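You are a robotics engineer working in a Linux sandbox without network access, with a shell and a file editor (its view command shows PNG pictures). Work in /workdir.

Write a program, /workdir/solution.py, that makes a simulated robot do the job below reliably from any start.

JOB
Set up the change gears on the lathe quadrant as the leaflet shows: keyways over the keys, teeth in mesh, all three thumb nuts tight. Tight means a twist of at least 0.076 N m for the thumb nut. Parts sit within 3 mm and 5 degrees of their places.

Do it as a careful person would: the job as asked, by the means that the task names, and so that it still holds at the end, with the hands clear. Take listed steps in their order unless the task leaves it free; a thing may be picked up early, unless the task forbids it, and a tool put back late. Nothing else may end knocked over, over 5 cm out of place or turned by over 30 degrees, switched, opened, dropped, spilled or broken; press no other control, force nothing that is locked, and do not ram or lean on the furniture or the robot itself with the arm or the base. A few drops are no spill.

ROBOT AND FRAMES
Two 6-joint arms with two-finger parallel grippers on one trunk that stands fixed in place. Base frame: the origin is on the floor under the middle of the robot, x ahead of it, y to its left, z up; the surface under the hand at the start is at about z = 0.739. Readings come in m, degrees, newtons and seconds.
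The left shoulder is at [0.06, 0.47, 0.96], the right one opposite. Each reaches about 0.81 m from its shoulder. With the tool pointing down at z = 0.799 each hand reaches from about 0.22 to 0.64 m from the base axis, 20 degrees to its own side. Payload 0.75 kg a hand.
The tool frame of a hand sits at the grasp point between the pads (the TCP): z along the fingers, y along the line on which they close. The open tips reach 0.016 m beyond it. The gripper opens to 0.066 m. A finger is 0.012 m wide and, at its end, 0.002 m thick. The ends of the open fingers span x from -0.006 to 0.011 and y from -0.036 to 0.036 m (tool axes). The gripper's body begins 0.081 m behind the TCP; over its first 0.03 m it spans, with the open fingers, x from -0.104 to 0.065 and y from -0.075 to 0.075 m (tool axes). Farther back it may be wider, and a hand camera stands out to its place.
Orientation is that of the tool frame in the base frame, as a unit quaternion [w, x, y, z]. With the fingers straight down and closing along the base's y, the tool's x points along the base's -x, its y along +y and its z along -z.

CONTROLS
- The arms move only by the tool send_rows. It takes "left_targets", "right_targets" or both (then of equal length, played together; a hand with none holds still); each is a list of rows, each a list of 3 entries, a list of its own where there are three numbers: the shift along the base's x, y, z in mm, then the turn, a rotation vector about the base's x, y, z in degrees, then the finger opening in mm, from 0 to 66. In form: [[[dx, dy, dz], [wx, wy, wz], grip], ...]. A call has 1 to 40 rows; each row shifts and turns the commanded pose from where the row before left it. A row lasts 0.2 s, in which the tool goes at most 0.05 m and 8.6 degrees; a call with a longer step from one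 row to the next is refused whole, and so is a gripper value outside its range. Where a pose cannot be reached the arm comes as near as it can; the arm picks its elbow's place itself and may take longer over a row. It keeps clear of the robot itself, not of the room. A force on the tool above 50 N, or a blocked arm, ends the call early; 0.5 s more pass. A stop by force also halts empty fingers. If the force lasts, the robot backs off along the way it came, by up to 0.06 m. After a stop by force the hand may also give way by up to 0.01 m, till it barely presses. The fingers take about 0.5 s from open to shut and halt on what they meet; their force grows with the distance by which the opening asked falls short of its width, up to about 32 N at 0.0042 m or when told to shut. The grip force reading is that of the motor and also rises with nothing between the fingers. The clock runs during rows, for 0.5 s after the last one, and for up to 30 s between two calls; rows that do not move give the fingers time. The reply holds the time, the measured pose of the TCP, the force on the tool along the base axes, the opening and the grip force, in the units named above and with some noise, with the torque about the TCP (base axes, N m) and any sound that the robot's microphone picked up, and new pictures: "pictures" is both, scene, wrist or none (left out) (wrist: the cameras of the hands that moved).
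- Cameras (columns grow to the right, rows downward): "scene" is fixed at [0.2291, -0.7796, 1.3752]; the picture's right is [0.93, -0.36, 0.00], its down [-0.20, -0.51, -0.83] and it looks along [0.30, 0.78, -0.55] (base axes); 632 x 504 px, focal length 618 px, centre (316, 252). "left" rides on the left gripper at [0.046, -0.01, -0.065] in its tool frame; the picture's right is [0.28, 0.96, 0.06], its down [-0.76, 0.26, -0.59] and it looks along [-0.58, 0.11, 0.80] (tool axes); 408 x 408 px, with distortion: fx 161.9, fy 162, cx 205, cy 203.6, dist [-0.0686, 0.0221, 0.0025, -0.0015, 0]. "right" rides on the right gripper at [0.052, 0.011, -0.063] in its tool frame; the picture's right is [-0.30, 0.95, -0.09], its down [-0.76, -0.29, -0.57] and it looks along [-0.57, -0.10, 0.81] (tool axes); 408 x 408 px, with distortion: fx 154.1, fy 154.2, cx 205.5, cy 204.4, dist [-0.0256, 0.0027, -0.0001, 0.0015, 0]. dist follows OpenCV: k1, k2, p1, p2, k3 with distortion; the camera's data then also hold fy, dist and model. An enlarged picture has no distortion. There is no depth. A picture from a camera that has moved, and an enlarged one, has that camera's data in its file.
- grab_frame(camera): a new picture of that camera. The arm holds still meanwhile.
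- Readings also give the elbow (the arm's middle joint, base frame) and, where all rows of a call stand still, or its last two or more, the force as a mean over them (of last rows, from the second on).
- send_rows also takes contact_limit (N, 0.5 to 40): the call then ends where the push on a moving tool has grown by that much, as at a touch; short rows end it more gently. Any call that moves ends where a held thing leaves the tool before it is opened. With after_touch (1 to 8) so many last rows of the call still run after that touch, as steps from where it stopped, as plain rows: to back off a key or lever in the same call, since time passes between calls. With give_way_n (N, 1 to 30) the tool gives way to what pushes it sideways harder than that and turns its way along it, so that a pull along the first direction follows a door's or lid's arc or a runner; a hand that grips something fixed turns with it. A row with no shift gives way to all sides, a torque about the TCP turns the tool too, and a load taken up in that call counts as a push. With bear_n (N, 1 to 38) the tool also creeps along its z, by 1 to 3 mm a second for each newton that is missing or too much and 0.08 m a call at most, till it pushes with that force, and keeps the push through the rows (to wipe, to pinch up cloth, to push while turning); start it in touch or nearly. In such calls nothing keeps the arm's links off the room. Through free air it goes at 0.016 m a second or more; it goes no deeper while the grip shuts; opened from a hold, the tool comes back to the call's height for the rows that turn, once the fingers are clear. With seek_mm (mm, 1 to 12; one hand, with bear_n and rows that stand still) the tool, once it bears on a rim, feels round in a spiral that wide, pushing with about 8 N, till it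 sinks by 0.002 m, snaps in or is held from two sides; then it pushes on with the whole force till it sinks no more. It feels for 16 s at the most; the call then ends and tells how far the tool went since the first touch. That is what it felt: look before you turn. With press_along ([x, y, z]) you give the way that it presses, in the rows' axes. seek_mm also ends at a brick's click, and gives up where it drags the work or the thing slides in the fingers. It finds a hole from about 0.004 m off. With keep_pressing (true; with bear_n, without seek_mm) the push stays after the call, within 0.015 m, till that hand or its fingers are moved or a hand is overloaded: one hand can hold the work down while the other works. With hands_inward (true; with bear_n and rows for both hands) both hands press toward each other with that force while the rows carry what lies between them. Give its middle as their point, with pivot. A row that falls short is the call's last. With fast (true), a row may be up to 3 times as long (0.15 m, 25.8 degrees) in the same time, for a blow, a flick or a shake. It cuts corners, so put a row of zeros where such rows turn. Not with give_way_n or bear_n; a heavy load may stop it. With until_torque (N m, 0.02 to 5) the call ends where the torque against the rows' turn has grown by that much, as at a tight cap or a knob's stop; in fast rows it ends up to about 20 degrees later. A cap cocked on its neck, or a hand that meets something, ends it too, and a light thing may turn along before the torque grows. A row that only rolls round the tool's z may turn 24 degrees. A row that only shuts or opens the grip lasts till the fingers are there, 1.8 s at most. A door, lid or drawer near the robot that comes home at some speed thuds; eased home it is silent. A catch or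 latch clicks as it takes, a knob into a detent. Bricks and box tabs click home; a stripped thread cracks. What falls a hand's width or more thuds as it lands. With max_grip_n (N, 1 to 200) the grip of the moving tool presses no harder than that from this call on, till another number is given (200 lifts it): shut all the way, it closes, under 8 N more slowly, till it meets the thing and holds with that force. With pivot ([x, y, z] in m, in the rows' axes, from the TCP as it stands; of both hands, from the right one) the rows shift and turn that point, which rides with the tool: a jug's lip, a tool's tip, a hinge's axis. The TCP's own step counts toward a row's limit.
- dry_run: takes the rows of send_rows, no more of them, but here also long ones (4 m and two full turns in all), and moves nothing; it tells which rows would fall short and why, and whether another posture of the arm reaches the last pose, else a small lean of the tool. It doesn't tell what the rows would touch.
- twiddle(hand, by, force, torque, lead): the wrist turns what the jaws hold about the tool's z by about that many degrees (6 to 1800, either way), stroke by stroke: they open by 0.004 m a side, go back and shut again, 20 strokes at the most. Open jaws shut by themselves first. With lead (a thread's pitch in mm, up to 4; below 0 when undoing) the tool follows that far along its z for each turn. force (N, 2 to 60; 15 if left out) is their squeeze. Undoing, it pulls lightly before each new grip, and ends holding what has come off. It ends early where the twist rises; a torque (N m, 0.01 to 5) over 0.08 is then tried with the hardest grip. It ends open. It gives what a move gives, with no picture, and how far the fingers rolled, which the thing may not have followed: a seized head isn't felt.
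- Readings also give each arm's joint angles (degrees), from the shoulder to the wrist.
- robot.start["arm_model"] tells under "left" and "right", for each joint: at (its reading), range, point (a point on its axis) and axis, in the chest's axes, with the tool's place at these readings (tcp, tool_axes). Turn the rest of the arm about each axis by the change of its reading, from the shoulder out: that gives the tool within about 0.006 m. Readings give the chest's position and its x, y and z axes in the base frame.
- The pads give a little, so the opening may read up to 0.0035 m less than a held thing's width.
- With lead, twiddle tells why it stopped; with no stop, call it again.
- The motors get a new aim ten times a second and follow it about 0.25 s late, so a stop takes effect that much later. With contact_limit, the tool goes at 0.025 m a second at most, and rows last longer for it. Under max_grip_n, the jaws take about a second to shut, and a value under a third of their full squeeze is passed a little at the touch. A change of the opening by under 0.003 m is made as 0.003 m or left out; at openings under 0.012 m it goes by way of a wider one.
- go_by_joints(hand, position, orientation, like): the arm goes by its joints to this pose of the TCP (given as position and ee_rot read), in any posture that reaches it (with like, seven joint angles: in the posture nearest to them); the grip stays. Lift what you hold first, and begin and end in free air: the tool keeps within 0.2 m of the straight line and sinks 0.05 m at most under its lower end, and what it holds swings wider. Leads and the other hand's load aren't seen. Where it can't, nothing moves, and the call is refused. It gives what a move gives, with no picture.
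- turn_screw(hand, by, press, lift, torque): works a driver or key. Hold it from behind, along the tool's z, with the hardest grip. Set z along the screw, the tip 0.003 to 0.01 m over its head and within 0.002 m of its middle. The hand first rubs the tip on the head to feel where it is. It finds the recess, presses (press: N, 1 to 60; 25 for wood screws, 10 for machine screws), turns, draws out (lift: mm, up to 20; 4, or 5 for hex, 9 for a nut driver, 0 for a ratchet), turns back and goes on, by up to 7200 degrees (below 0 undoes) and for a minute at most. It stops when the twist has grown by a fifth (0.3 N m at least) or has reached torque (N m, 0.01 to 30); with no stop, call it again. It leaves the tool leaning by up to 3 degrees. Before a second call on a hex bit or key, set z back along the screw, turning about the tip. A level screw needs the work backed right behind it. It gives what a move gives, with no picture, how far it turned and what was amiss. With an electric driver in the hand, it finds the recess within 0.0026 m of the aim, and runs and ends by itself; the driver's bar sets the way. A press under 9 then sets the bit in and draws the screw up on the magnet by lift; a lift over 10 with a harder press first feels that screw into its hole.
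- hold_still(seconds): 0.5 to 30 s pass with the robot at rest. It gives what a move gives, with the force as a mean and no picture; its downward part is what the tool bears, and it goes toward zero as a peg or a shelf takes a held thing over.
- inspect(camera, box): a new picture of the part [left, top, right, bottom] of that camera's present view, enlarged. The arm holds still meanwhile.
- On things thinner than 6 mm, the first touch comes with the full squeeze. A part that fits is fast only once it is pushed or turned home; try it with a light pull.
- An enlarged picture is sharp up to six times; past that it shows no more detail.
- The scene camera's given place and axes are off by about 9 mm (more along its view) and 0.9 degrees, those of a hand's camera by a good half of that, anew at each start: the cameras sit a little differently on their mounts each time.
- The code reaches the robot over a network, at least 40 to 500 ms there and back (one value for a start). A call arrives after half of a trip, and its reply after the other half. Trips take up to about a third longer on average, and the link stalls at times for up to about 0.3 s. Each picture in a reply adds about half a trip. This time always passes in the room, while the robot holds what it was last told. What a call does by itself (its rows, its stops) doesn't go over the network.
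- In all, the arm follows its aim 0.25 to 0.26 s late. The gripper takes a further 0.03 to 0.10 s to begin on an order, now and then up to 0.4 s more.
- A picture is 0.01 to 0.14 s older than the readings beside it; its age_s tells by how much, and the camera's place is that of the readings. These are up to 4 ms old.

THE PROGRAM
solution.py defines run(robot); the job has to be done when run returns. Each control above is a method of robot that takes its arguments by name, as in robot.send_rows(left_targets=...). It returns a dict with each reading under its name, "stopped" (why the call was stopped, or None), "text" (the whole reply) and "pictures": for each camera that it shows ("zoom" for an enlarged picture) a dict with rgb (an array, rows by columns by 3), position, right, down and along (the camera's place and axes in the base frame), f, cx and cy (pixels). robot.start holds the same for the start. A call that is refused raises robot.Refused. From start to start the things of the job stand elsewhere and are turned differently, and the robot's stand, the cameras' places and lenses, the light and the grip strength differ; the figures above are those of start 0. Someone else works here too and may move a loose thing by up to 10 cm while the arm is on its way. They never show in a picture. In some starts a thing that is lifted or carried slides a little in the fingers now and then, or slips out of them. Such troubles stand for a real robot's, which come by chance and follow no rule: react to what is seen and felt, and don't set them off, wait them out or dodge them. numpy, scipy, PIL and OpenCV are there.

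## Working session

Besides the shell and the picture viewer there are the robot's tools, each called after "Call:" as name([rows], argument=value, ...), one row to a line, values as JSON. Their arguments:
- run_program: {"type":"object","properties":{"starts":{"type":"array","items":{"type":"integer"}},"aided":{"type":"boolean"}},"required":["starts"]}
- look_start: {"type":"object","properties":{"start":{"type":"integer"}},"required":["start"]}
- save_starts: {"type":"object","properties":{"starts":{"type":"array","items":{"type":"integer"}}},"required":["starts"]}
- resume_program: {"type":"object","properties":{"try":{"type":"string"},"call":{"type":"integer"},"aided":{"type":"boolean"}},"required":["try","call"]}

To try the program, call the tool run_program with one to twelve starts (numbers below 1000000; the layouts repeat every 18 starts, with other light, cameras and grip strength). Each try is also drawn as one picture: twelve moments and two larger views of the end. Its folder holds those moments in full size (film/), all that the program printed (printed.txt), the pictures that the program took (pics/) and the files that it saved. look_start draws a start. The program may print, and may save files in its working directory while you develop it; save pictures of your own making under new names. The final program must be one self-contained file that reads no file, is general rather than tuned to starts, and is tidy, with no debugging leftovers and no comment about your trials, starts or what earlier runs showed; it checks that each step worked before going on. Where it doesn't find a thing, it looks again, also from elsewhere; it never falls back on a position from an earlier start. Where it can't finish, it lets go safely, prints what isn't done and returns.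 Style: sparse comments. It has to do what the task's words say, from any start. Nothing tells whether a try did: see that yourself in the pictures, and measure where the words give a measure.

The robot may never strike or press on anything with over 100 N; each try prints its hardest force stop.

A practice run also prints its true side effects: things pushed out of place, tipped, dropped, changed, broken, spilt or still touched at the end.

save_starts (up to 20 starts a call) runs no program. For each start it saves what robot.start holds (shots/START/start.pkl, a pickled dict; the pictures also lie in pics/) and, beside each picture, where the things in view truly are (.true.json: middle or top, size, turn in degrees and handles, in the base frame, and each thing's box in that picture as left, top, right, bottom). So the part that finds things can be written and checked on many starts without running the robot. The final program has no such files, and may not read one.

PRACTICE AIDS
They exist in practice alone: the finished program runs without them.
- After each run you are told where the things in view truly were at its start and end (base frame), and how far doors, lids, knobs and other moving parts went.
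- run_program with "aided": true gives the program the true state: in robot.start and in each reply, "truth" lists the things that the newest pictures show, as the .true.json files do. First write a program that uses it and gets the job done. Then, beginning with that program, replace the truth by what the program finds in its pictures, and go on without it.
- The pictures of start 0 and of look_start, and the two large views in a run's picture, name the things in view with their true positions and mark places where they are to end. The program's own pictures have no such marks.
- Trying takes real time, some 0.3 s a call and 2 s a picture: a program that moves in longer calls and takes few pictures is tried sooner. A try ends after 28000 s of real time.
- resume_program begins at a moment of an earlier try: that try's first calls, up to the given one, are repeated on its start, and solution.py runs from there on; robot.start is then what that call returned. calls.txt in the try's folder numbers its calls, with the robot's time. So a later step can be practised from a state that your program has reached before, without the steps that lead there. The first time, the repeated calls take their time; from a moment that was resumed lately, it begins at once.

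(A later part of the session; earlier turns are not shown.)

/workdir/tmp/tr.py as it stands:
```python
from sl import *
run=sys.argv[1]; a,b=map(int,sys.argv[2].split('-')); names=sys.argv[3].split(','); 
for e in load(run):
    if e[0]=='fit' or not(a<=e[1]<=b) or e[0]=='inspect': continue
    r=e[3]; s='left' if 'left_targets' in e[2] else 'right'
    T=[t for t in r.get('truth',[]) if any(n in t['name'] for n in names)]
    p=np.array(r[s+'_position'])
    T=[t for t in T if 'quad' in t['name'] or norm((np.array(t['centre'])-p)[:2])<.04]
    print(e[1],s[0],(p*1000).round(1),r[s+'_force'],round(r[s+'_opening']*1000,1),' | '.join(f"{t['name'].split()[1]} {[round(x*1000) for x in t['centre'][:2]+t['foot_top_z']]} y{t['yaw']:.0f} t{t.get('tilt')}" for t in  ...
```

View /workdir/tmp/a.png

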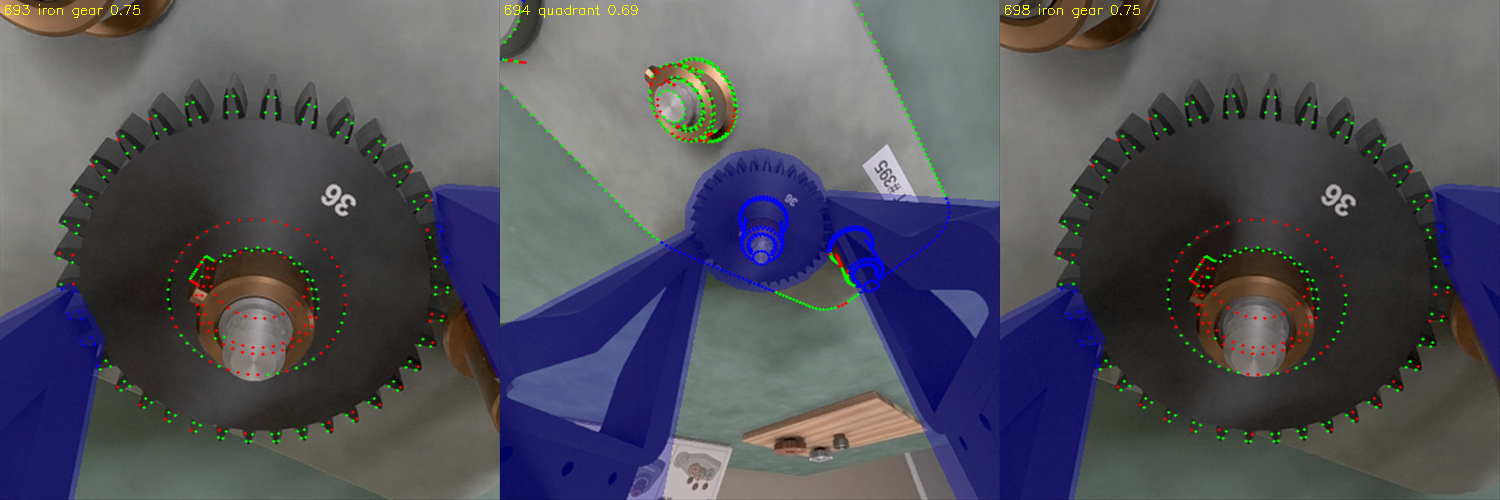

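```bash
cd /workdir/tmp && ./o 024_start2 'thread|SETB|plan' | awk '$1>=400 && $1<=680' | cut -c1-120; python3 tr.py 024_start2 560-662 iron,bush,quad | cut -c1-190 | awk 'NR%2==0'
```

```text
402 thread bush C 0 16.25 16.40
412 plan iron gear right 22.67 [(20, 0.95, -44), (20, 0.76, 33)]
451 thread iron gear B 0 40.20 19.40
463 thread iron gear B 1 40.47 19.40
473 thread iron gear B 2 39.42 19.40
480 thread iron gear B 3 38.99 19.40
492 thread iron gear B 4 41.61 19.40
503 thread iron gear B 5 38.90 19.40
516 thread iron gear B 6 39.01 19.40
524 thread iron gear B 7 38.94 19.40
535 thread iron gear B 8 41.01 19.40
548 thread iron gear B 9 40.27 19.40
558 thread iron gear B 10 42.20 19.40
568 thread iron gear B 11 38.49 19.40
578 thread iron gear B 12 38.61 19.40
587 thread iron gear B 13 38.52 19.40
599 thread iron gear B 14 42.41 19.40
608 thread iron gear B 15 38.38 19.40
609 SETBACK the iron gear does not go over stud B
622 plan iron gear right 0.17 [(0, 0.5, -25), (0, 0.89, 11)]
655 thread iron gear B 0 46.08 19.40
676 thread iron gear B 1 23.21 19.40
563 r [303.8  -1.  807.5] [-3.9, -7.6, 1.4] 59.3 quadrant [297, -32, 739, 790] y-86 t0 | bush [310, 3, 758, 782] y-84 t0 | iron [309, 2, 785, 796] y-88 t0
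565 r [302.7  -2.1 806.1] [-2.7, -4.7, -1.4] 59.3 quadrant [297, -32, 739, 790] y-86 t0 | bush [310, 3, 758, 782] y-84 t0 | iron [308, 1, 783, 795] y-88 t1
567 r [303.8  -0.  805.3] [-1.5, -3.1, 1.6] 59.3 quadrant [297, -32, 739, 790] y-86 t0 | bush [310, 3, 758, 782] y-84 t0 | iron [309, 3, 783, 794] y-88 t0
569 r [304.7   0.  803.7] [5.0, 10.8, -6.0] 59.3 quadrant [297, -32, 739, 790] y-86 t0 | bush [310, 3, 758, 783] y-81 t0 | iron [309, 3, 781, 792] y-84 t0
573 r [304.2  -0.6 804.9] [1.3, 2.4, -7.7] 59.3 quadrant [297, -32, 739, 790] y-86 t0 | bush [310, 3, 759, 784] y-81 t0 | iron [309, 3, 782, 793] y-84 t0
575 r [304.5  -0.3 805.7] [3.1, 2.9, -7.3] 59.3 quadrant [297, -32, 739, 790] y-86 t0 | bush [310, 3, 760, 784] y-81 t0 | iron [309, 3, 783, 794] y-84 t0
577 r [304.6  -0.2 806. ] [0.7, -0.5, 1.5] 59.3 quadrant [297, -32, 739, 790] y-86 t0 | bush [310, 3, 760, 785] y-81 t0 | iron [309, 3, 783, 794] y-84 t0
579 r [303.9   0.5 805.8] [-1.1, -5.4, -3.4] 59.3 quadrant [297, -32, 739, 790] y-86 t0 | bush [310, 3, 760, 785] y-84 t0 | iron [309, 3, 783, 794] y-88 t0
583 r [303.9   0.3 806.3] [-0.7, -1.6, -4.3] 59.3 quadrant [297, -32, 739, 790] y-86 t0 | bush [310, 3, 760, 785] y-84 t0 | iron [310, 3, 784, 795] y-88 t0
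585 r [304.    0.4 806.3] [1.3, 4.3, -4.4] 59.3 quadrant [297, -32, 739, 790] y-86 t0 | bush [310, 3, 761, 785] y-84 t0 | iron [310, 3, 784, 795] y-88 t0
587 r [304.1   0.1 803.2] [-5.4, -10.9, 3.2] 59.3 quadrant [297, -32, 739, 790] y-86 t0 | bush [310, 3, 758, 782] y-84 t0 | iron [310, 3, 781, 792] y-88 t0
591 r [304.    0.3 806.2] [4.2, 8.0, -3.6] 59.3 quadrant [297, -32, 739, 790] y-86 t0 | bush [310, 3, 761, 786] y-85 t1 | iron [310, 3, 784, 795] y-88 t0
593 r [304.    0.4 806.4] [-2.6, -4.8, -3.1] 59.3 quadrant [297, -32, 739, 790] y-86 t0 | bush [310, 3, 761, 786] y-85 t1 | iron [310, 3, 784, 795] y-88 t0
595 r [304.    0.4 806.4] [-2.3, -2.8, -2.4] 59.3 quadrant [297, -32, 739, 790] y-86 t0 | bush [310, 3, 761, 786] y-85 t1 | iron [310, 3, 784, 795] y-88 t0
597 r [304.    0.4 806.4] [-3.5, -7.4, -2.7] 59.3 quadrant [297, -32, 739, 790] y-86 t0 | bush [310, 3, 761, 786] y-85 t1 | iron [310, 3, 784, 795] y-88 t0
599 r [305.3   2.6 807.2] [-0.1, 0.1, 1.9] 59.3 quadrant [299, -30, 739, 790] y-86 t0 | bush [311, 5, 761, 786] y-84 t0 | iron [311, 6, 784, 796] y-88 t1
603 r [306.3   3.3 809.9] [-4.5, -9.9, 2.2] 59.3 quadrant [299, -29, 739, 790] y-86 t0 | bush [311, 6, 764, 789] y-81 t0 | iron [311, 7, 787, 798] y-85 t0
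605 r [306.2   3.5 808.6] [-6.0, -9.1, 1.0] 59.3 quadrant [299, -29, 739, 790] y-86 t0 | bush [311, 6, 762, 787] y-81 t1 | iron [311, 7, 786, 797] y-85 t0
607 r [307.   4. 804.] [-6.2, -12.9, 1.9] 59.3 quadrant [300, -29, 739, 790] y-86 t0 | bush [312, 7, 758, 783] y-81 t1 | iron [312, 7, 781, 792] y-85 t0
609 r [305.6   1.8 803.8] [3.3, 7.2, -7.9] 59.3 quadrant [299, -30, 739, 790] y-86 t0 | bush [312, 5, 758, 783] y-85 t0 | iron [311, 5, 781, 792] y-89 t0
611 r [ 300.8 -272.   855.9] [5.7, 4.7, -3.6] 59.3 quadrant [299, -30, 739, 790] y-86 t0 | bush [302, -265, 808, 833] y-67 t1 | iron [302, -265, 830, 843] y-72 t1
613 r [ 299.8 -282.4  777. ] [-7.8, -8.3, 15.3] 59.3 quadrant [299, -30, 739, 790] y-86 t0 | bush [300, -269, 739, 763] y-69 t0 | iron [300, -269, 753, 766] y-71 t1
615 r [ 296.  -283.7  773.6] [-3.8, -7.1, 15.9] 59.3 quadrant [299, -30, 739, 790] y-86 t0 | bush [297, -270, 739, 763] y-69 t0 | iron [297, -269, 751, 762] y-71 t1
617 r [ 292.9 -284.8  768.3] [3.9, 2.4, 0.3] 59.3 quadrant [299, -30, 739, 790] y-86 t0 | bush [293, -272, 739, 764] y-69 t0 | iron [293, -271, 745, 756] y-71 t1
619 r [ 286.  -281.3  844.5] [-1.2, 0.1, -5.4] 65.8 quadrant [299, -30, 739, 790] y-86 t0 | bush [292, -272, 739, 763] y-69 t0 | iron [293, -272, 745, 756] y-71 t0
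621 r [ 287.8 -266.9  832.4] [1.1, 1.0, 4.1] 65.8 quadrant [299, -30, 739, 790] y-86 t0 | bush [292, -272, 739, 763] y-69 t0 | iron [293, -272, 745, 756] y-71 t0
624 r [ 288.6 -267.7  841.8] [6.0, 4.9, -3.7] 65.8 quadrant [299, -30, 739, 790] y-86 t0 | bush [292, -272, 739, 763] y-69 t0 | iron [293, -272, 745, 756] y-71 t0
626 r [ 288.  -269.8  797. ] [2.1, 1.0, 3.4] 65.8 quadrant [299, -30, 739, 790] y-86 t0 | bush [292, -272, 739, 763] y-69 t0 | iron [293, -272, 745, 756] y-71 t0
629 r [ 289.6 -270.7  775.8] [-3.0, -2.8, -0.6] 65.8 quadrant [299, -30, 739, 790] y-86 t0 | bush [292, -272, 739, 763] y-69 t0 | iron [293, -272, 745, 756] y-71 t0
631 r [ 291.  -269.5  776.5] [-2.3, -2.5, -0.4] 65.8 quadrant [299, -30, 739, 790] y-86 t0 | bush [292, -272, 739, 763] y-69 t0 | iron [293, -272, 745, 756] y-71 t0
634 r [ 291.4 -270.2  764.9] [-4.9, -3.7, 2.8] 65.8 quadrant [299, -30, 739, 790] y-86 t0 | bush [292, -272, 739, 763] y-69 t0 | iron [293, -272, 745, 756] y-71 t0
636 r [ 291.8 -270.3  765.1] [-1.9, -3.1, -1.3] 65.8 quadrant [299, -30, 739, 790] y-86 t0 | bush [292, -272, 739, 763] y-69 t0 | iron [293, -272, 745, 756] y-71 t0
638 r [ 291.3 -272.3  779.5] [-0.2, -1.8, -7.6] 59.2 quadrant [299, -30, 739, 790] y-86 t0 | bush [292, -275, 753, 778] y-69 t1 | iron [293, -275, 759, 771] y-71 t1
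641 r [306.4   7.3 828.8] [-6.0, -13.1, -0.8] 59.2 quadrant [299, -30, 739, 790] y-86 t0 | bush [309, 3, 803, 828] y-83 t1 | iron [309, 3, 810, 821] y-86 t1
645 r [308.6   9.  807.6] [1.8, 5.2, -1.4] 59.2 quadrant [299, -30, 739, 790] y-86 t0 | bush [311, 5, 782, 807] y-83 t0 | iron [311, 5, 789, 799] y-86 t0
647 r [309.3   8.7 807. ] [4.7, 11.3, -2.9] 59.2 quadrant [299, -30, 739, 790] y-86 t0 | bush [312, 5, 782, 807] y-83 t0 | iron [312, 5, 788, 799] y-86 t0
649 r [309.4   8.6 807.1] [6.2, 12.2, -2.6] 59.2 quadrant [299, -30, 739, 790] y-86 t0 | bush [312, 5, 782, 807] y-83 t0 | iron [312, 5, 788, 799] y-86 t0
651 r [308.9   9.  809. ] [-3.5, -3.8, -4.9] 59.2 quadrant [299, -30, 739, 790] y-86 t0 | bush [311, 5, 784, 808] y-83 t0 | iron [311, 5, 790, 801] y-86 t0
653 r [309.5   9.  807. ] [3.4, 6.2, 0.4] 59.2 quadrant [299, -30, 739, 790] y-86 t0 | bush [312, 5, 782, 807] y-84 t1 | iron [312, 5, 788, 799] y-86 t0
655 r [309.9  10.  806.8] [-1.7, -2.8, 5.8] 59.2 quadrant [300, -29, 739, 790] y-86 t0 | bush [312, 6, 782, 807] y-84 t1 | iron [312, 6, 788, 799] y-86 t1
659 r [309.4   9.1 810.2] [-2.1, -5.0, -5.7] 59.2 quadrant [300, -29, 739, 790] y-86 t0 | bush [312, 5, 785, 810] y-84 t0 | iron [312, 5, 792, 802] y-86 t0
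661 r [309.1   9.2 810.3] [2.5, 4.4, -3.3] 59.2 quadrant [300, -29, 739, 790] y-86 t0 | bush [311, 5, 785, 810] y-83 t0 | iron [312, 6, 792, 802] y-86 t0
```

```bash
cd /workdir/tmp && python3 tr.py 024_start2 425-505 iron,bush,quad | cut -c1-190; ./o 024_start2 . | awk '$1>=412 && $1<=480' | cut -c1-150
```

```text
425 r [ 648.8 -228.1  782.1] [2.9, 1.2, -0.3] 59.3 quadrant [296, -37, 739, 790] y-86 t0 | iron [649, -223, 757, 768] y-71 t0
426 r [ 645.1 -229.3  785.8] [2.4, -0.1, -7.3] 59.3 quadrant [296, -37, 739, 790] y-86 t0 | iron [645, -225, 760, 773] y-71 t1
427 r [ 642.5 -230.4  834.9] [-1.0, -0.2, -5.9] 59.3 quadrant [296, -37, 739, 790] y-86 t0 | iron [642, -227, 809, 823] y-72 t3
429 r [ 640.  -231.6  837.4] [0.4, -0.4, -7.0] 59.3 quadrant [296, -37, 739, 790] y-86 t0 | iron [640, -228, 809, 823] y-71 t3
430 r [302.6  -1.9 846.1] [5.7, 11.6, -4.8] 59.3 quadrant [296, -37, 739, 790] y-86 t0 | bush [308, -1, 758, 782] y-86 t0 | iron [308, 0, 823, 834] y-86 t0
431 r [302.9  -1.7 828.6] [0.1, 0.9, 1.8] 59.3 quadrant [296, -37, 739, 790] y-86 t0 | bush [308, -1, 758, 782] y-86 t0 | iron [308, 0, 806, 817] y-86 t1
434 r [302.6  -3.  819.9] [0.8, 1.0, 2.3] 59.3 quadrant [296, -37, 739, 790] y-86 t0 | bush [308, -1, 758, 782] y-86 t0 | iron [307, -1, 797, 808] y-86 t0
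435 r [302.3  -3.6 817.2] [-3.1, -7.2, 0.2] 59.3 quadrant [296, -37, 739, 790] y-86 t0 | bush [308, -1, 758, 782] y-86 t0 | iron [307, -1, 794, 805] y-86 t0
436 r [302.5  -3.2 817. ] [-4.2, -9.2, 1.4] 59.3 quadrant [296, -37, 739, 790] y-86 t0 | bush [308, -1, 758, 782] y-86 t0 | iron [307, -1, 794, 805] y-86 t0
437 r [303.3  -1.4 818.2] [-5.8, -9.0, 0.0] 59.3 quadrant [296, -37, 739, 790] y-86 t0 | bush [308, -1, 758, 782] y-86 t0 | iron [308, 1, 795, 806] y-86 t1
438 r [303.2  -2.4 816.3] [-0.2, 3.1, 1.7] 59.3 quadrant [296, -37, 739, 790] y-86 t0 | bush [308, -1, 758, 782] y-86 t0 | iron [308, 0, 793, 805] y-86 t1
439 r [304.   -3.1 816.4] [-1.7, -3.4, -0.6] 59.3 quadrant [296, -37, 739, 790] y-86 t0 | bush [308, -1, 758, 782] y-86 t0 | iron [309, -1, 793, 804] y-86 t0
440 r [303.4  -3.3 813.7] [0.5, 2.1, 2.5] 59.3 quadrant [296, -37, 739, 790] y-86 t0 | bush [308, -1, 758, 782] y-86 t0 | iron [308, -1, 791, 802] y-86 t0
441 r [304.   -4.3 809.5] [-4.3, -8.5, 1.4] 59.3 quadrant [296, -37, 739, 790] y-86 t0 | bush [308, -1, 758, 782] y-86 t0 | iron [309, -2, 787, 797] y-86 t0
442 r [304.8  -3.3 808.5] [-4.1, -10.0, 1.2] 59.3 quadrant [296, -37, 739, 790] y-86 t0 | bush [308, -1, 758, 782] y-86 t0 | iron [310, -1, 785, 797] y-86 t0
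443 r [304.2  -2.6 808.2] [-1.6, -2.0, 1.8] 59.3 quadrant [296, -37, 739, 790] y-86 t0 | bush [308, -1, 758, 782] y-86 t0 | iron [309, 0, 785, 796] y-86 t0
444 r [304.7  -2.8 808.2] [1.1, 0.3, 1.6] 59.3 quadrant [296, -37, 739, 790] y-86 t0 | bush [308, -1, 758, 782] y-86 t0 | iron [310, -1, 785, 796] y-86 t1
445 r [304.4  -2.7 808. ] [-1.2, -1.3, 0.3] 59.3 quadrant [296, -37, 739, 790] y-86 t0 | bush [308, -1, 758, 782] y-86 t0 | iron [309, -1, 785, 796] y-86 t0
446 r [303.4  -3.6 807.1] [-0.5, 0.6, 0.9] 59.3 quadrant [296, -37, 739, 790] y-86 t0 | bush [308, -1, 758, 782] y-86 t0 | iron [308, -1, 784, 795] y-86 t0
447 r [304.7  -2.5 807.7] [-0.8, -0.7, 2.6] 59.3 quadrant [296, -37, 739, 790] y-86 t0 | bush [308, -1, 758, 782] y-86 t0 | iron [309, 0, 785, 796] y-86 t1
448 r [303.   -3.2 806.4] [-2.4, -5.2, 1.9] 59.3 quadrant [296, -37, 739, 790] y-86 t0 | bush [308, -1, 758, 782] y-86 t0 | iron [307, -1, 783, 795] y-86 t1
449 r [304.4  -3.1 807. ] [-0.5, 0.6, -1.5] 59.3 quadrant [296, -37, 739, 790] y-86 t0 | bush [308, -1, 758, 782] y-86 t0 | iron [309, -1, 784, 795] y-86 t0
450 r [304.   -3.1 804.5] [-2.9, -6.7, 3.4] 59.3 quadrant [296, -37, 739, 790] y-86 t0 | bush [308, -1, 758, 782] y-86 t0 | iron [309, -1, 782, 793] y-86 t0
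451 r [305.   -1.5 804.4] [1.0, -0.7, 8.7] 59.3 quadrant [296, -35, 739, 790] y-86 t0 | bush [309, 0, 758, 782] y-86 t0 | iron [309, 1, 781, 793] y-86 t1
452 r [304.2  -3.5 804.7] [-0.7, 0.8, -7.0] 59.3 quadrant [296, -36, 739, 790] y-86 t0 | bush [308, -1, 758, 782] y-86 t0 | iron [309, -1, 780, 794] y-86 t2
455 r [304.3  -4.2 804.6] [5.2, 10.3, -5.8] 59.3 quadrant [296, -36, 739, 790] y-86 t0 | bush [309, -1, 758, 782] y-86 t0 | iron [309, -2, 781, 793] y-86 t0
456 r [303.7  -4.1 804.2] [5.6, 10.5, -5.4] 59.3 quadrant [296, -36, 739, 790] y-86 t0 | bush [309, -1, 758, 782] y-86 t0 | iron [309, -1, 781, 792] y-86 t0
457 r [303.6  -4.1 804.3] [4.7, 8.7, -6.4] 59.3 quadrant [296, -36, 739, 790] y-86 t0 | bush [309, -1, 758, 782] y-86 t0 | iron [309, -1, 781, 792] y-86 t0
458 r [303.6  -3.9 804.5] [5.9, 10.0, -4.8] 59.3 quadrant [296, -36, 739, 790] y-86 t0 | bush [309, -1, 758, 782] y-86 t0 | iron [309, -1, 782, 792] y-86 t0
459 r [303.6  -5.  805. ] [0.1, 0.4, -6.5] 59.3 quadrant [296, -36, 739, 790] y-86 t0 | bush [309, -1, 758, 782] y-86 t0 | iron [309, -2, 782, 793] y-86 t0
460 r [304.9  -2.7 807.7] [-1.1, -2.2, -4.4] 59.3 quadrant [296, -36, 739, 790] y-86 t0 | bush [309, -1, 758, 782] y-86 t0 | iron [310, 0, 785, 795] y-86 t0
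461 r [304.3  -3.3 806.1] [4.2, 8.9, -5.3] 59.3 quadrant [296, -36, 739, 790] y-86 t0 | bush [309, -1, 758, 782] y-86 t0 | iron [309, 0, 783, 794] y-86 t0
462 r [304.4  -2.8 805.9] [-0.8, -3.8, 1.4] 59.3 quadrant [296, -36, 739, 790] y-86 t0 | bush [309, -1, 758, 782] y-86 t0 | iron [309, 0, 783, 794] y-86 t0
463 r [304.9  -0.1 805.3] [0.3, 1.2, 2.9] 59.3 quadrant [296, -36, 739, 790] y-86 t0 | bush [309, 0, 758, 782] y-86 t0 | iron [310, 3, 782, 794] y-86 t1
464 r [303.4  -2.4 808.1] [1.9, 3.4, -6.8] 59.3 quadrant [296, -36, 739, 790] y-86 t0 | bush [309, -1, 758, 782] y-86 t0 | iron [308, 1, 785, 796] y-85 t0
467 r [304.1  -2.  809.1] [0.8, 0.4, -0.2] 59.3 quadrant [296, -36, 739, 790] y-86 t0 | bush [309, -1, 758, 782] y-86 t0 | iron [309, 1, 786, 797] y-86 t1
468 r [304.1  -2.  809.1] [-1.4, -2.1, 1.3] 59.3 quadrant [296, -36, 739, 790] y-86 t0 | bush [309, -1, 758, 782] y-86 t0 | iron [309, 1, 786, 797] y-86 t1
469 r [303.7  -3.6 808.1] [-2.8, -8.9, 0.8] 59.3 quadrant [296, -36, 739, 790] y-86 t0 | bush [309, -1, 758, 782] y-86 t0 | iron [309, -1, 785, 796] y-86 t0
470 r [304.2  -2.3 808.6] [-1.0, -1.9, 1.3] 59.3 quadrant [296, -36, 739, 790] y-86 t0 | bush [309, -1, 758, 782] y-86 t0 | iron [309, 0, 786, 797] y-86 t0
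471 r [303.8  -3.3 807.3] [1.4, 2.5, 1.0] 59.3 quadrant [296, -36, 739, 790] y-86 t0 | bush [309, -1, 758, 782] y-86 t0 | iron [309, 0, 785, 796] y-86 t0
472 r [304.1  -3.5 804.8] [-1.8, -6.1, 1.1] 59.3 quadrant [296, -36, 739, 790] y-86 t0 | bush [309, -1, 758, 782] y-86 t0 | iron [309, -1, 782, 793] y-86 t0
473 r [304.3  -2.8 804.1] [-2.7, -7.0, 5.3] 59.3 quadrant [296, -36, 739, 790] y-86 t0 | bush [309, 0, 758, 782] y-86 t0 | iron [309, 0, 781, 793] y-86 t0
474 r [303.8  -3.6 804.8] [0.5, 1.5, -8.0] 59.3 quadrant [296, -36, 739, 790] y-86 t0 | bush [309, -1, 759, 784] y-86 t0 | iron [309, -1, 782, 793] y-86 t0
477 r [303.8  -3.8 805.1] [6.4, 10.7, -5.7] 59.3 quadrant [296, -36, 739, 790] y-86 t0 | bush [309, 0, 759, 784] y-86 t1 | iron [309, -1, 782, 793] y-86 t0
478 r [303.4  -3.8 806.1] [0.4, -0.6, -7.1] 59.3 quadrant [296, -36, 739, 790] y-86 t0 | bush [309, -1, 760, 785] y-86 t1 | iron [309, -1, 783, 794] y-86 t0
479 r [303.8  -3.9 804.8] [0.9, 2.3, 1.5] 59.3 quadrant [296, -36, 739, 790] y-86 t0 | bush [308, 0, 759, 784] y-86 t0 | iron [309, -1, 782, 793] y-86 t1
480 r [303.9  -3.7 803.7] [-5.2, -11.3, 4.9] 59.3 quadrant [296, -36, 739, 790] y-86 t0 | bush [309, 0, 758, 782] y-86 t0 | iron [309, -1, 781, 792] y-87 t0
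481 r [303.7  -4.2 804.7] [1.6, 4.0, -8.4] 59.3 quadrant [296, -36, 739, 790] y-86 t0 | bush [308, -1, 758, 783] y-84 t0 | iron [309, -1, 782, 792] y-84 t0
484 r [303.7  -4.2 805.3] [5.7, 11.2, -7.3] 59.3 quadrant [296, -36, 739, 790] y-86 t0 | bush [309, -1, 759, 784] y-84 t1 | iron [309, -1, 782, 793] y-84 t0
485 r [303.7  -4.2 805.6] [0.1, 0.6, -7.3] 59.3 quadrant [296, -36, 739, 790] y-86 t0 | bush [308, -1, 759, 784] y-84 t0 | iron [309, -1, 783, 793] y-84 t0
486 r [303.9  -4.2 805.7] [2.7, 5.3, -6.0] 59.3 quadrant [296, -36, 739, 790] y-86 t0 | bush [309, -1, 759, 784] y-84 t0 | iron [309, -1, 783, 794] y-84 t0
487 r [303.8  -3.9 806. ] [-1.2, -3.4, -6.0] 59.3 quadrant [296, -36, 739, 790] y-86 t0 | bush [308, -1, 760, 785] y-84 t0 | iron [309, -1, 783, 794] y-84 t0
488 r [303.8  -3.9 805.9] [6.4, 10.4, -7.4] 59.3 quadrant [296, -36, 739, 790] y-86 t0 | bush [308, 0, 759, 784] y-84 t1 | iron [309, -1, 783, 794] y-84 t0
489 r [303.5  -4.4 806.2] [0.0, -3.4, -5.0] 59.3 quadrant [296, -36, 739, 790] y-86 t0 | bush [308, -1, 760, 785] y-84 t0 | iron [308, -1, 783, 794] y-84 t0
490 r [303.6  -4.1 806.4] [0.8, -0.6, -3.7] 59.3 quadrant [296, -36, 739, 790] y-86 t0 | bush [308, -1, 760, 785] y-84 t0 | iron [308, -1, 784, 794] y-84 t0
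491 r [303.6  -4.1 806.5] [0.3, -0.1, -3.4] 59.3 quadrant [296, -36, 739, 790] y-86 t0 | bush [308, -1, 760, 785] y-84 t0 | iron [308, -1, 784, 794] y-84 t0
492 r [304.   -2.9 806.6] [-0.3, -0.5, 2.0] 59.3 quadrant [296, -35, 739, 790] y-86 t0 | bush [309, 0, 760, 785] y-84 t0 | iron [309, 0, 784, 795] y-84 t0
493 r [303.5  -2.9 809.3] [0.6, -0.7, -7.1] 59.3 quadrant [296, -35, 739, 790] y-86 t0 | bush [308, 0, 763, 788] y-85 t0 | iron [309, 0, 786, 797] y-85 t0
496 r [303.9  -2.8 809.8] [-1.4, -3.0, 0.6] 59.3 quadrant [296, -35, 739, 790] y-86 t0 | bush [309, 0, 764, 788] y-85 t0 | iron [309, 0, 787, 798] y-85 t0
497 r [303.8  -2.7 808.9] [-2.6, -5.7, 2.2] 59.3 quadrant [296, -35, 739, 790] y-86 t0 | bush [309, 0, 763, 787] y-85 t0 | iron [309, 0, 786, 797] y-85 t0
498 r [303.9  -2.6 808.8] [0.4, -1.6, 2.6] 59.3 quadrant [296, -35, 739, 790] y-86 t0 | bush [309, 0, 763, 787] y-85 t0 | iron [309, 0, 786, 797] y-85 t0
499 r [303.8  -2.6 808.1] [-2.8, -5.9, 2.0] 59.3 quadrant [296, -35, 739, 790] y-86 t0 | bush [309, 0, 762, 787] y-85 t0 | iron [309, 0, 785, 796] y-85 t0
500 r [303.8  -2.6 808.1] [-2.9, -5.3, 0.3] 59.3 quadrant [296, -35, 739, 790] y-86 t0 | bush [309, 0, 762, 787] y-85 t0 | iron [309, 0, 785, 796] y-85 t0
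501 r [303.8  -2.6 808.1] [-2.5, -4.2, 0.6] 59.3 quadrant [296, -35, 739, 790] y-86 t0 | bush [309, 0, 762, 787] y-85 t0 | iron [309, 0, 785, 796] y-85 t0
502 r [303.5  -2.9 803.8] [-1.3, -2.5, 3.0] 59.3 quadrant [296, -35, 739, 790] y-86 t0 | bush [308, 0, 758, 782] y-85 t0 | iron [308, 0, 781, 792] y-85 t0
503 r [304.   -2.4 803.7] [-4.9, -11.2, 6.6] 59.3 quadrant [297, -35, 739, 790] y-86 t0 | bush [309, 1, 758, 782] y-85 t0 | iron [309, 1, 781, 792] y-85 t0
504 r [303.7  -1.9 806.3] [-0.4, -2.7, -5.3] 59.3 quadrant [297, -35, 739, 790] y-86 t0 | bush [309, 0, 760, 785] y-87 t1 | iron [309, 1, 783, 795] y-88 t0
412 look right iron gear 0.69 seen 1.00 inn [1.2 -4.5 -2.1 0.1 -0. 0. ] err [-3.5 -6.4 0.3 70. ]
412 plan iron gear right 22.67 [(20, 0.95, -44), (20, 0.76, 33)]
416 look right iron gear 0.66 seen 1.00 inn [0.6 -0.3 0.1 0.1 -0.1 -0.1] err [-2.8 -6.7 0.2 -0. ]
421 look right iron gear 0.65 seen 1.00 inn [-0.3 -0.1 -0.2 0. 0.1 -0. ] err [-3.1 -6.7 -0.2 -0. ]
424 close_in [-0.1 -0.2 -0.6 0. -0.1 -0. ]
425 clasp 59.30 59.63
428 measure right iron gear 0.66 seen 0.94 inn [0.2 -0.2 0.2 -0.2 0.1 0.2] err [-2.4 -6.4 1. -0.1]
432 measure right iron gear 0.69 seen 0.94 inn [-0.4 -0.3 -2. 0.2 -0.2 0.2] err [-1.2 -4.4 -2.1 -0.1]
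433 look right quadrant 0.64 seen 0.51 inn [0.5 -1. -0. -0.2 -0.1 -0.2] err [-0.8 -4. -1.1 -0.7]
439 ledge 48.60 [0.1 0.1 1. 0.1 0.1 -0.2]
440 lower 47.10 [-0.6 -0.1 1.9 0.2 -0. 0.2]
441 lower 43.60 [0.1 -1.1 1.4 -0.2 -0.1 0.2]
442 lower 42.40 [0.9 -0. 1.7 -0. -0.3 -0.1]
449 ledge 39.90 [0.4 0.2 0.6 0.1 -0.2 0.3]
450 lower 38.40 [-0. 0.2 1.8 0.1 0.1 0.1]
451 lower 34.90 [1. 1.8 5.3 0.6 -0.4 0.2]
451 thread iron gear B 0 40.20 19.40
453 measure right iron gear 0.70 seen 0.95 inn [0.1 -0. -0.3 -1.7 1.6 0.1] err [-0.9 -4.1 -0.2 -0.4]
454 look right quadrant 0.62 seen 0.36 inn [0.8 0.8 0.5 -0.3 0. -0. ] err [-0.1 -3.8 -0.6 -0.7]
461 ledge 39.90 [0.4 -0.1 -0.8 0.1 -0.1 0.1]
462 lower 38.40 [0.5 0.5 2.6 0.2 -0.2 -0. ]
463 lower 34.90 [1. 3.2 5.6 1.1 -0.4 0.1]
463 thread iron gear B 1 40.47 19.40
465 measure right iron gear 0.70 seen 0.95 inn [-0.2 -0. 0.1 -0.1 0.1 -0. ] err [-0.1 -4.8 -1.8 -0.9]
466 look right quadrant 0.62 seen 0.36 inn [-0.2 -0.1 0. -0.3 0. -0.1] err [-0.2 -3.8 -0.8 -0.7]
471 ledge 39.90 [0. -0.1 0.4 0.3 -0.2 0.2]
472 lower 38.40 [0.3 -0.3 1.6 0.2 0.1 -0.3]
473 lower 34.90 [0.5 0.4 4.5 0.4 -0.2 -0.3]
473 thread iron gear B 2 39.42 19.40
475 measure right iron gear 0.71 seen 0.95 inn [-0. -0.1 0.2 -0.1 0.2 0. ] err [-0.4 -4.4 -1.9 -0.8]
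476 look right quadrant 0.62 seen 0.36 inn [0.1 -0.1 0.2 -0.2 -0. -0. ] err [-0. -3.8 -0.6 -0.7]
478 ledge 39.90 [-0.3 -0.2 -0.8 -0.3 -0. -0. ]
479 lower 38.40 [-0.1 -0.3 1.5 0.2 0.2 -0. ]
480 lower 34.90 [0.1 -0.1 4.1 0.2 -0.1 -0.2]
480 thread iron gear B 3 38.99 19.40
```

```bash
cd /workdir/tmp && python3 tr.py 024_start2 609-620 iron,bush | cut -c1-190; cat > /workdir/dev/p1.py <<'E'
import numpy as np
f=open('out.txt','w')
def show(tag,r,s='right'):
    p=np.array(r[s+'_position'])
    T=[t for t in r.get('truth',[]) if 'quad' in t['name'] or ('centre' in t and np.linalg.norm((np.array(t['centre'])-p)[:2])<.03)]
    odd=[l for l in r['text'].split('\n') if not l.startswith(('left','right','chest','clock'))]
    print(tag,(p*1000).round(1),r[s+'_force'],r[s+'_moment'],round(r[s+'_opening']*1000,1),' | '.join(f"{t['name'].split()[1]} {[round(x*1000) for x in t['centre'][:2]+t['foot_top_z']]} y{t['yaw']:.0f} t{t.get('tilt')}" for t in T),odd or '',file=f,flush=True)
def run(robot):
    show('start',robot.start)
    for k in range(18):
        r=robot.send_rows(right_targets=[[[0,0,-2],[0,0,0],0]]); show(k,r)
    r=robot.inspect(camera='right',box=[100,100,320,320])
    for k in range(6):
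        r=robot.send_rows(right_targets=[[[0,0,4],[0,0,0],0]]); show('up',r)
E
cp /workdir/dev/p1.py /workdir/solution.py
```

```text
609 r [305.6   1.8 803.8] [3.3, 7.2, -7.9] 59.3 bush [312, 5, 758, 783] y-85 t0 | iron [311, 5, 781, 792] y-89 t0
610 r [306.4   3.8 841.7] [-0.2, 0.4, -8.0] 59.3 bush [313, 6, 796, 821] y-85 t1 | iron [313, 6, 819, 830] y-89 t0
611 r [ 300.8 -272.   855.9] [5.7, 4.7, -3.6] 59.3 bush [302, -265, 808, 833] y-67 t1 | iron [302, -265, 830, 843] y-72 t1
612 r [ 296.3 -284.7  780.5] [-3.4, -4.4, 10.3] 59.3 bush [296, -272, 739, 763] y-69 t0 | iron [296, -272, 756, 769] y-71 t2
613 r [ 299.8 -282.4  777. ] [-7.8, -8.3, 15.3] 59.3 bush [300, -269, 739, 763] y-69 t0 | iron [300, -269, 753, 766] y-71 t1
614 r [ 298.5 -283.6  776. ] [-3.3, -6.7, 15.5] 59.3 bush [299, -270, 739, 763] y-69 t0 | iron [299, -270, 753, 765] y-71 t1
615 r [ 296.  -283.7  773.6] [-3.8, -7.1, 15.9] 59.3 bush [297, -270, 739, 763] y-69 t0 | iron [297, -269, 751, 762] y-71 t1
616 r [ 293.6 -282.3  767.5] [-5.7, -7.5, 14.7] 59.3 bush [295, -268, 739, 763] y-68 t0 | iron [295, -267, 745, 756] y-71 t0
617 r [ 292.9 -284.8  768.3] [3.9, 2.4, 0.3] 59.3 bush [293, -272, 739, 764] y-69 t0 | iron [293, -271, 745, 756] y-71 t1
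618 r [ 290.5 -287.1  767.1] [3.6, 2.6, -0.9] 65.8 bush [292, -272, 739, 763] y-69 t0 | iron [293, -272, 745, 756] y-71 t0
619 r [ 286.  -281.3  844.5] [-1.2, 0.1, -5.4] 65.8 bush [292, -272, 739, 763] y-69 t0 | iron [293, -272, 745, 756] y-71 t0
620 r [ 286.2 -267.4  838.5] [-4.0, -4.9, 0.5] 65.8 bush [292, -272, 739, 763] y-69 t0 | iron [293, -272, 745, 756] y-71 t0
```

Call:
resume_program(try="024_start2", call=449, aided=true)

```text
start 2: the program ran to its end; ended at 656 s after 25 calls; force stops 0; side effects: gears wheel is still touched; picture: runs/025_start2/film.png
truly, at the start (base frame, m): lathe quadrant middle [0.555, 0.04, 0.764], turned -82.0 degrees; keyed bush middle [0.48, 0.45, 0.762], turned -2.0 degrees; keyed bush middle [0.608, 0.499, 0.751], turned -20.0 degrees; keyed bush middle [0.444, 0.3, 0.762], turned -52.0 degrees; small steel gear middle [0.615, 0.409, 0.762], turned 41.0 degrees; large iron gear middle [0.649, -0.223, 0.762], turned -72.0 degrees; small brass gear middle [0.624, -0.134, 0.762], turned -156.0 degrees; large fibre gear middle [0.606, 0.317, 0.762], turned -90.0 degrees; gear spacer middle [0.537, 0.37, 0.762], turned 175.0 degrees; gear spacer middle [0.565, -0.198, 0.762], turned -164.0 degrees; thumb nut middle [0.468, -0.148, 0.757], turned -142.0 degrees; thumb nut middle [0.635, -0.343, 0.746], turned -58.0 degrees; thumb nut middle [0.503, -0.287, 0.757], turned -172.0 degrees
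truly, at the end (base frame, m): lathe quadrant middle [0.297, -0.032, 0.764], turned -86.0 degrees; keyed bush middle [0.309, 0.003, 0.77], turned -85.0 degrees; keyed bush middle [0.29, -0.042, 0.77], turned -89.0 degrees; keyed bush middle [0.29, 0.048, 0.77], turned -87.0 degrees; small steel gear middle [0.615, 0.409, 0.762], turned 41.0 degrees; large iron gear middle [0.311, 0.004, 0.784], turned -83.0 degrees; small brass gear middle [0.623, -0.134, 0.762], turned -156.0 degrees; large fibre gear middle [0.606, 0.317, 0.762], turned -90.0 degrees; gear spacer middle [0.537, 0.37, 0.762], turned 175.0 degrees; gear spacer middle [0.564, -0.198, 0.762], turned -164.0 degrees; thumb nut middle [0.467, -0.148, 0.757], turned -143.0 degrees; thumb nut middle [0.635, -0.343, 0.746], turned -58.0 degrees; thumb nut middle [0.502, -0.287, 0.757], turned -172.0 degrees; gear parts board middle [0.573, -0.196, 0.75], turned -74.0 degrees; gear parts board middle [0.546, 0.369, 0.75], turned -95.0 degrees
truly, parts that move: brown postal box left front ear turns from 90 (shut) to 0 (open) degrees: 0 at the start, 0 to 0 on the way, 0 at the end; brown postal box left side turns from 90 (shut) to 0 (open) degrees: 0 at the start, 0 to 0 on the way, 0 at the end; brown postal box left back ear turns from 90 (shut) to 0 (open) degrees: 0 at the start, 0 to 0 on the way, 0 at the end
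```

```bash
cd /workdir; cat runs/025_start2/out.txt | cut -c1-260; ls runs/025_start2/pics
```

```text
start [304.4  -3.  806.9] [-1.0, -0.6, -1.3] [0.06, 0.02, -0.06] 59.3 quadrant [296, -37, 739, 790] y-86 t0 | bush [308, -1, 758, 782] y-86 t0 | iron [309, -1, 784, 795] y-86 t0 
0 [304.4  -2.9 806.9] [-0.6, -0.6, -0.2] [-0.08, 0.09, -0.1] 59.3 quadrant [296, -37, 739, 790] y-86 t0 | bush [308, -1, 758, 782] y-86 t0 | iron [309, -1, 784, 795] y-86 t0 
1 [304.6  -2.3 806.6] [-1.2, -1.8, 2.7] [-0.11, 0.06, -0.1] 59.3 quadrant [296, -37, 739, 790] y-86 t0 | bush [308, -1, 758, 782] y-86 t0 | iron [309, 0, 784, 795] y-86 t1 
2 [305.   -1.6 806.1] [-0.4, -0.3, 1.5] [-0.09, 0.07, -0.11] 59.3 quadrant [296, -37, 739, 790] y-86 t0 | bush [308, -1, 758, 782] y-86 t0 | iron [310, 1, 783, 795] y-86 t1 
3 [305.4  -1.1 805.3] [0.3, -1.0, 3.6] [-0.14, 0.07, -0.02] 59.3 quadrant [296, -37, 739, 790] y-86 t0 | bush [308, -1, 758, 782] y-86 t0 | iron [310, 1, 782, 794] y-85 t1 
4 [ 3.057e+02 -5.000e-01  8.052e+02] [-1.9, -3.2, 5.4] [-0.2, 0.12, -0.04] 59.3 quadrant [296, -37, 739, 790] y-86 t0 | bush [308, -1, 758, 782] y-86 t0 | iron [310, 2, 782, 794] y-85 t1 
5 [ 3.060e+02 -3.000e-01  8.048e+02] [-2.1, -3.1, 8.0] [-0.27, 0.07, 0.04] 59.3 quadrant [296, -37, 739, 790] y-86 t0 | bush [308, -1, 758, 782] y-86 t0 | iron [310, 2, 781, 794] y-85 t1 
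6 [ 3.063e+02 -2.000e-01  8.043e+02] [-2.7, -4.6, 8.8] [-0.3, 0.07, 0.06] 59.3 quadrant [296, -37, 739, 790] y-86 t0 | bush [308, -1, 758, 782] y-86 t0 | iron [311, 2, 779, 795] y-85 t4 
7 [3.068e+02 8.000e-01 8.044e+02] [-2.0, -5.1, 10.9] [-0.31, 0.05, 0.02] 59.3 quadrant [296, -36, 739, 790] y-86 t0 | bush [309, 0, 758, 782] y-86 t0 | iron [311, 3, 779, 795] y-85 t4 
8 [307.1   1.6 804.2] [-1.5, -4.7, 12.6] [-0.31, 0.03, 0.04] 59.3 quadrant [297, -35, 739, 790] y-86 t0 | bush [309, 0, 758, 782] y-86 t0 | iron [312, 4, 778, 796] y-85 t5 
9 [307.5   2.3 804.1] [-1.9, -4.6, 13.8] [-0.25, 0.1, 0.07] 59.3 quadrant [297, -34, 739, 790] y-86 t0 | bush [309, 1, 758, 782] y-86 t0 | iron [312, 5, 777, 797] y-85 t7 
10 [307.9   2.8 803.1] [-3.6, -7.3, 15.3] [-0.3, 0.06, 0.01] 59.3 quadrant [297, -33, 739, 790] y-86 t0 | bush [309, 2, 758, 782] y-86 t0 | iron [312, 5, 772, 800] y-84 t12 
11 [308.6   3.7 802.8] [-3.5, -7.3, 15.8] [-0.29, 0.02, 0.01] 59.3 quadrant [297, -32, 739, 790] y-86 t0 | bush [310, 3, 758, 782] y-86 t0 | iron [312, 6, 771, 800] y-84 t13 
12 [308.9   4.7 802.6] [-2.8, -7.0, 17.8] [-0.3, 0.05, 0.01] 59.3 quadrant [298, -31, 739, 790] y-86 t0 | bush [310, 4, 758, 782] y-86 t0 | iron [313, 7, 770, 801] y-84 t14 
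13 [309.1   5.  802.4] [-2.9, -7.4, 19.4] [-0.33, 0.04, -0.02] 59.3 quadrant [298, -31, 739, 790] y-86 t0 | bush [310, 4, 758, 782] y-86 t0 | iron [313, 7, 770, 801] y-84 t15 
14 [309.4   5.6 802.5] [-4.1, -10.2, 19.8] [-0.26, 0.05, -0.03] 59.3 quadrant [298, -30, 739, 790] y-86 t0 | bush [310, 5, 758, 782] y-86 t0 | iron [313, 8, 769, 802] y-84 t15 
15 [309.9   6.2 802.3] [-4.7, -10.8, 21.4] [-0.29, 0.06, 0.01] 59.3 quadrant [299, -29, 739, 790] y-86 t0 | bush [311, 6, 758, 782] y-86 t0 | iron [314, 9, 769, 802] y-84 t16 
16 [310.2   7.  802. ] [-4.8, -9.8, 21.8] [-0.26, 0.0, 0.02] 59.3 quadrant [299, -28, 739, 790] y-86 t0 | bush [311, 7, 758, 782] y-86 t0 | iron [314, 10, 768, 803] y-83 t17 
17 [310.9   8.3 802. ] [-6.0, -10.1, 23.9] [-0.25, -0.02, 0.01] 59.3 quadrant [300, -27, 739, 790] y-86 t0 | bush [312, 8, 758, 782] y-86 t0 | iron [314, 11, 767, 804] y-83 t19 
up [310.8   8.2 801.8] [-3.2, -6.8, 16.4] [0.02, -0.14, 0.06] 59.3 quadrant [300, -27, 739, 790] y-86 t0 | bush [312, 8, 758, 782] y-86 t0 | iron [314, 11, 766, 805] y-83 t20 
up [310.7   8.2 801.8] [-0.9, -3.0, 13.0] [0.09, -0.09, 0.03] 59.3 quadrant [300, -27, 739, 790] y-86 t0 | bush [312, 8, 758, 782] y-86 t0 | iron [314, 11, 765, 805] y-83 t20 
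up [310.5   7.8 802. ] [0.8, 1.3, 9.5] [0.2, -0.09, 0.03] 59.3 quadrant [299, -27, 739, 790] y-86 t0 | bush [311, 8, 758, 782] y-86 t0 | iron [314, 10, 765, 805] y-83 t21 
up [309.4   6.4 801.9] [0.3, 1.5, 7.7] [0.22, -0.05, -0.02] 59.3 quadrant [299, -29, 739, 790] y-86 t0 | bush [311, 6, 758, 782] y-86 t0 | iron [313, 9, 765, 805] y-83 t21 
up [308.9   5.  801.8] [0.4, 2.1, 4.6] [0.23, -0.05, -0.02] 59.3 quadrant [298, -30, 739, 790] y-86 t0 | bush [310, 5, 758, 782] y-86 t0 | iron [313, 7, 764, 805] y-83 t22 
up [306.9   2.3 800.4] [2.1, 4.4, 0.4] [0.16, -0.07, -0.01] 59.3 quadrant [297, -32, 739, 790] y-86 t0 | bush [309, 3, 758, 782] y-85 t0 | iron [311, 4, 763, 805] y-83 t22 
517_zoom.json
517_zoom.png
```

Call:
resume_program(try="024_start2", call=473, aided=true)

```text
start 2: the program ran to its end; ended at 679 s after 25 calls; force stops 0; side effects: gears wheel is still touched; picture: runs/026_start2/film.png
truly, at the start (base frame, m): lathe quadrant middle [0.555, 0.04, 0.764], turned -82.0 degrees; keyed bush middle [0.48, 0.45, 0.762], turned -2.0 degrees; keyed bush middle [0.608, 0.499, 0.751], turned -20.0 degrees; keyed bush middle [0.444, 0.3, 0.762], turned -52.0 degrees; small steel gear middle [0.615, 0.409, 0.762], turned 41.0 degrees; large iron gear middle [0.649, -0.223, 0.762], turned -72.0 degrees; small brass gear middle [0.624, -0.134, 0.762], turned -156.0 degrees; large fibre gear middle [0.606, 0.317, 0.762], turned -90.0 degrees; gear spacer middle [0.537, 0.37, 0.762], turned 175.0 degrees; gear spacer middle [0.565, -0.198, 0.762], turned -164.0 degrees; thumb nut middle [0.468, -0.148, 0.757], turned -142.0 degrees; thumb nut middle [0.635, -0.343, 0.746], turned -58.0 degrees; thumb nut middle [0.503, -0.287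, 0.757], turned -172.0 degrees
truly, at the end (base frame, m): lathe quadrant middle [0.3, -0.025, 0.764], turned -86.0 degrees; keyed bush middle [0.312, 0.01, 0.77], turned -86.0 degrees; keyed bush middle [0.293, -0.034, 0.77], turned -89.0 degrees; keyed bush middle [0.293, 0.055, 0.77], turned -87.0 degrees; small steel gear middle [0.615, 0.409, 0.762], turned 41.0 degrees; large iron gear middle [0.313, 0.011, 0.784], turned -84.0 degrees; small brass gear middle [0.623, -0.134, 0.762], turned -156.0 degrees; large fibre gear middle [0.606, 0.317, 0.762], turned -90.0 degrees; gear spacer middle [0.537, 0.37, 0.762], turned 175.0 degrees; gear spacer middle [0.564, -0.198, 0.762], turned -164.0 degrees; thumb nut middle [0.467, -0.148, 0.757], turned -143.0 degrees; thumb nut middle [0.635, -0.343, 0.746], turned -58.0 degrees; thumb nut middle [0.502, -0.287, 0.757], turned -172.0 degrees; gear parts board middle [0.573, -0.196, 0.75], turned -74.0 degrees; gear parts board middle [0.546, 0.369, 0.75], turned -95.0 degrees
```

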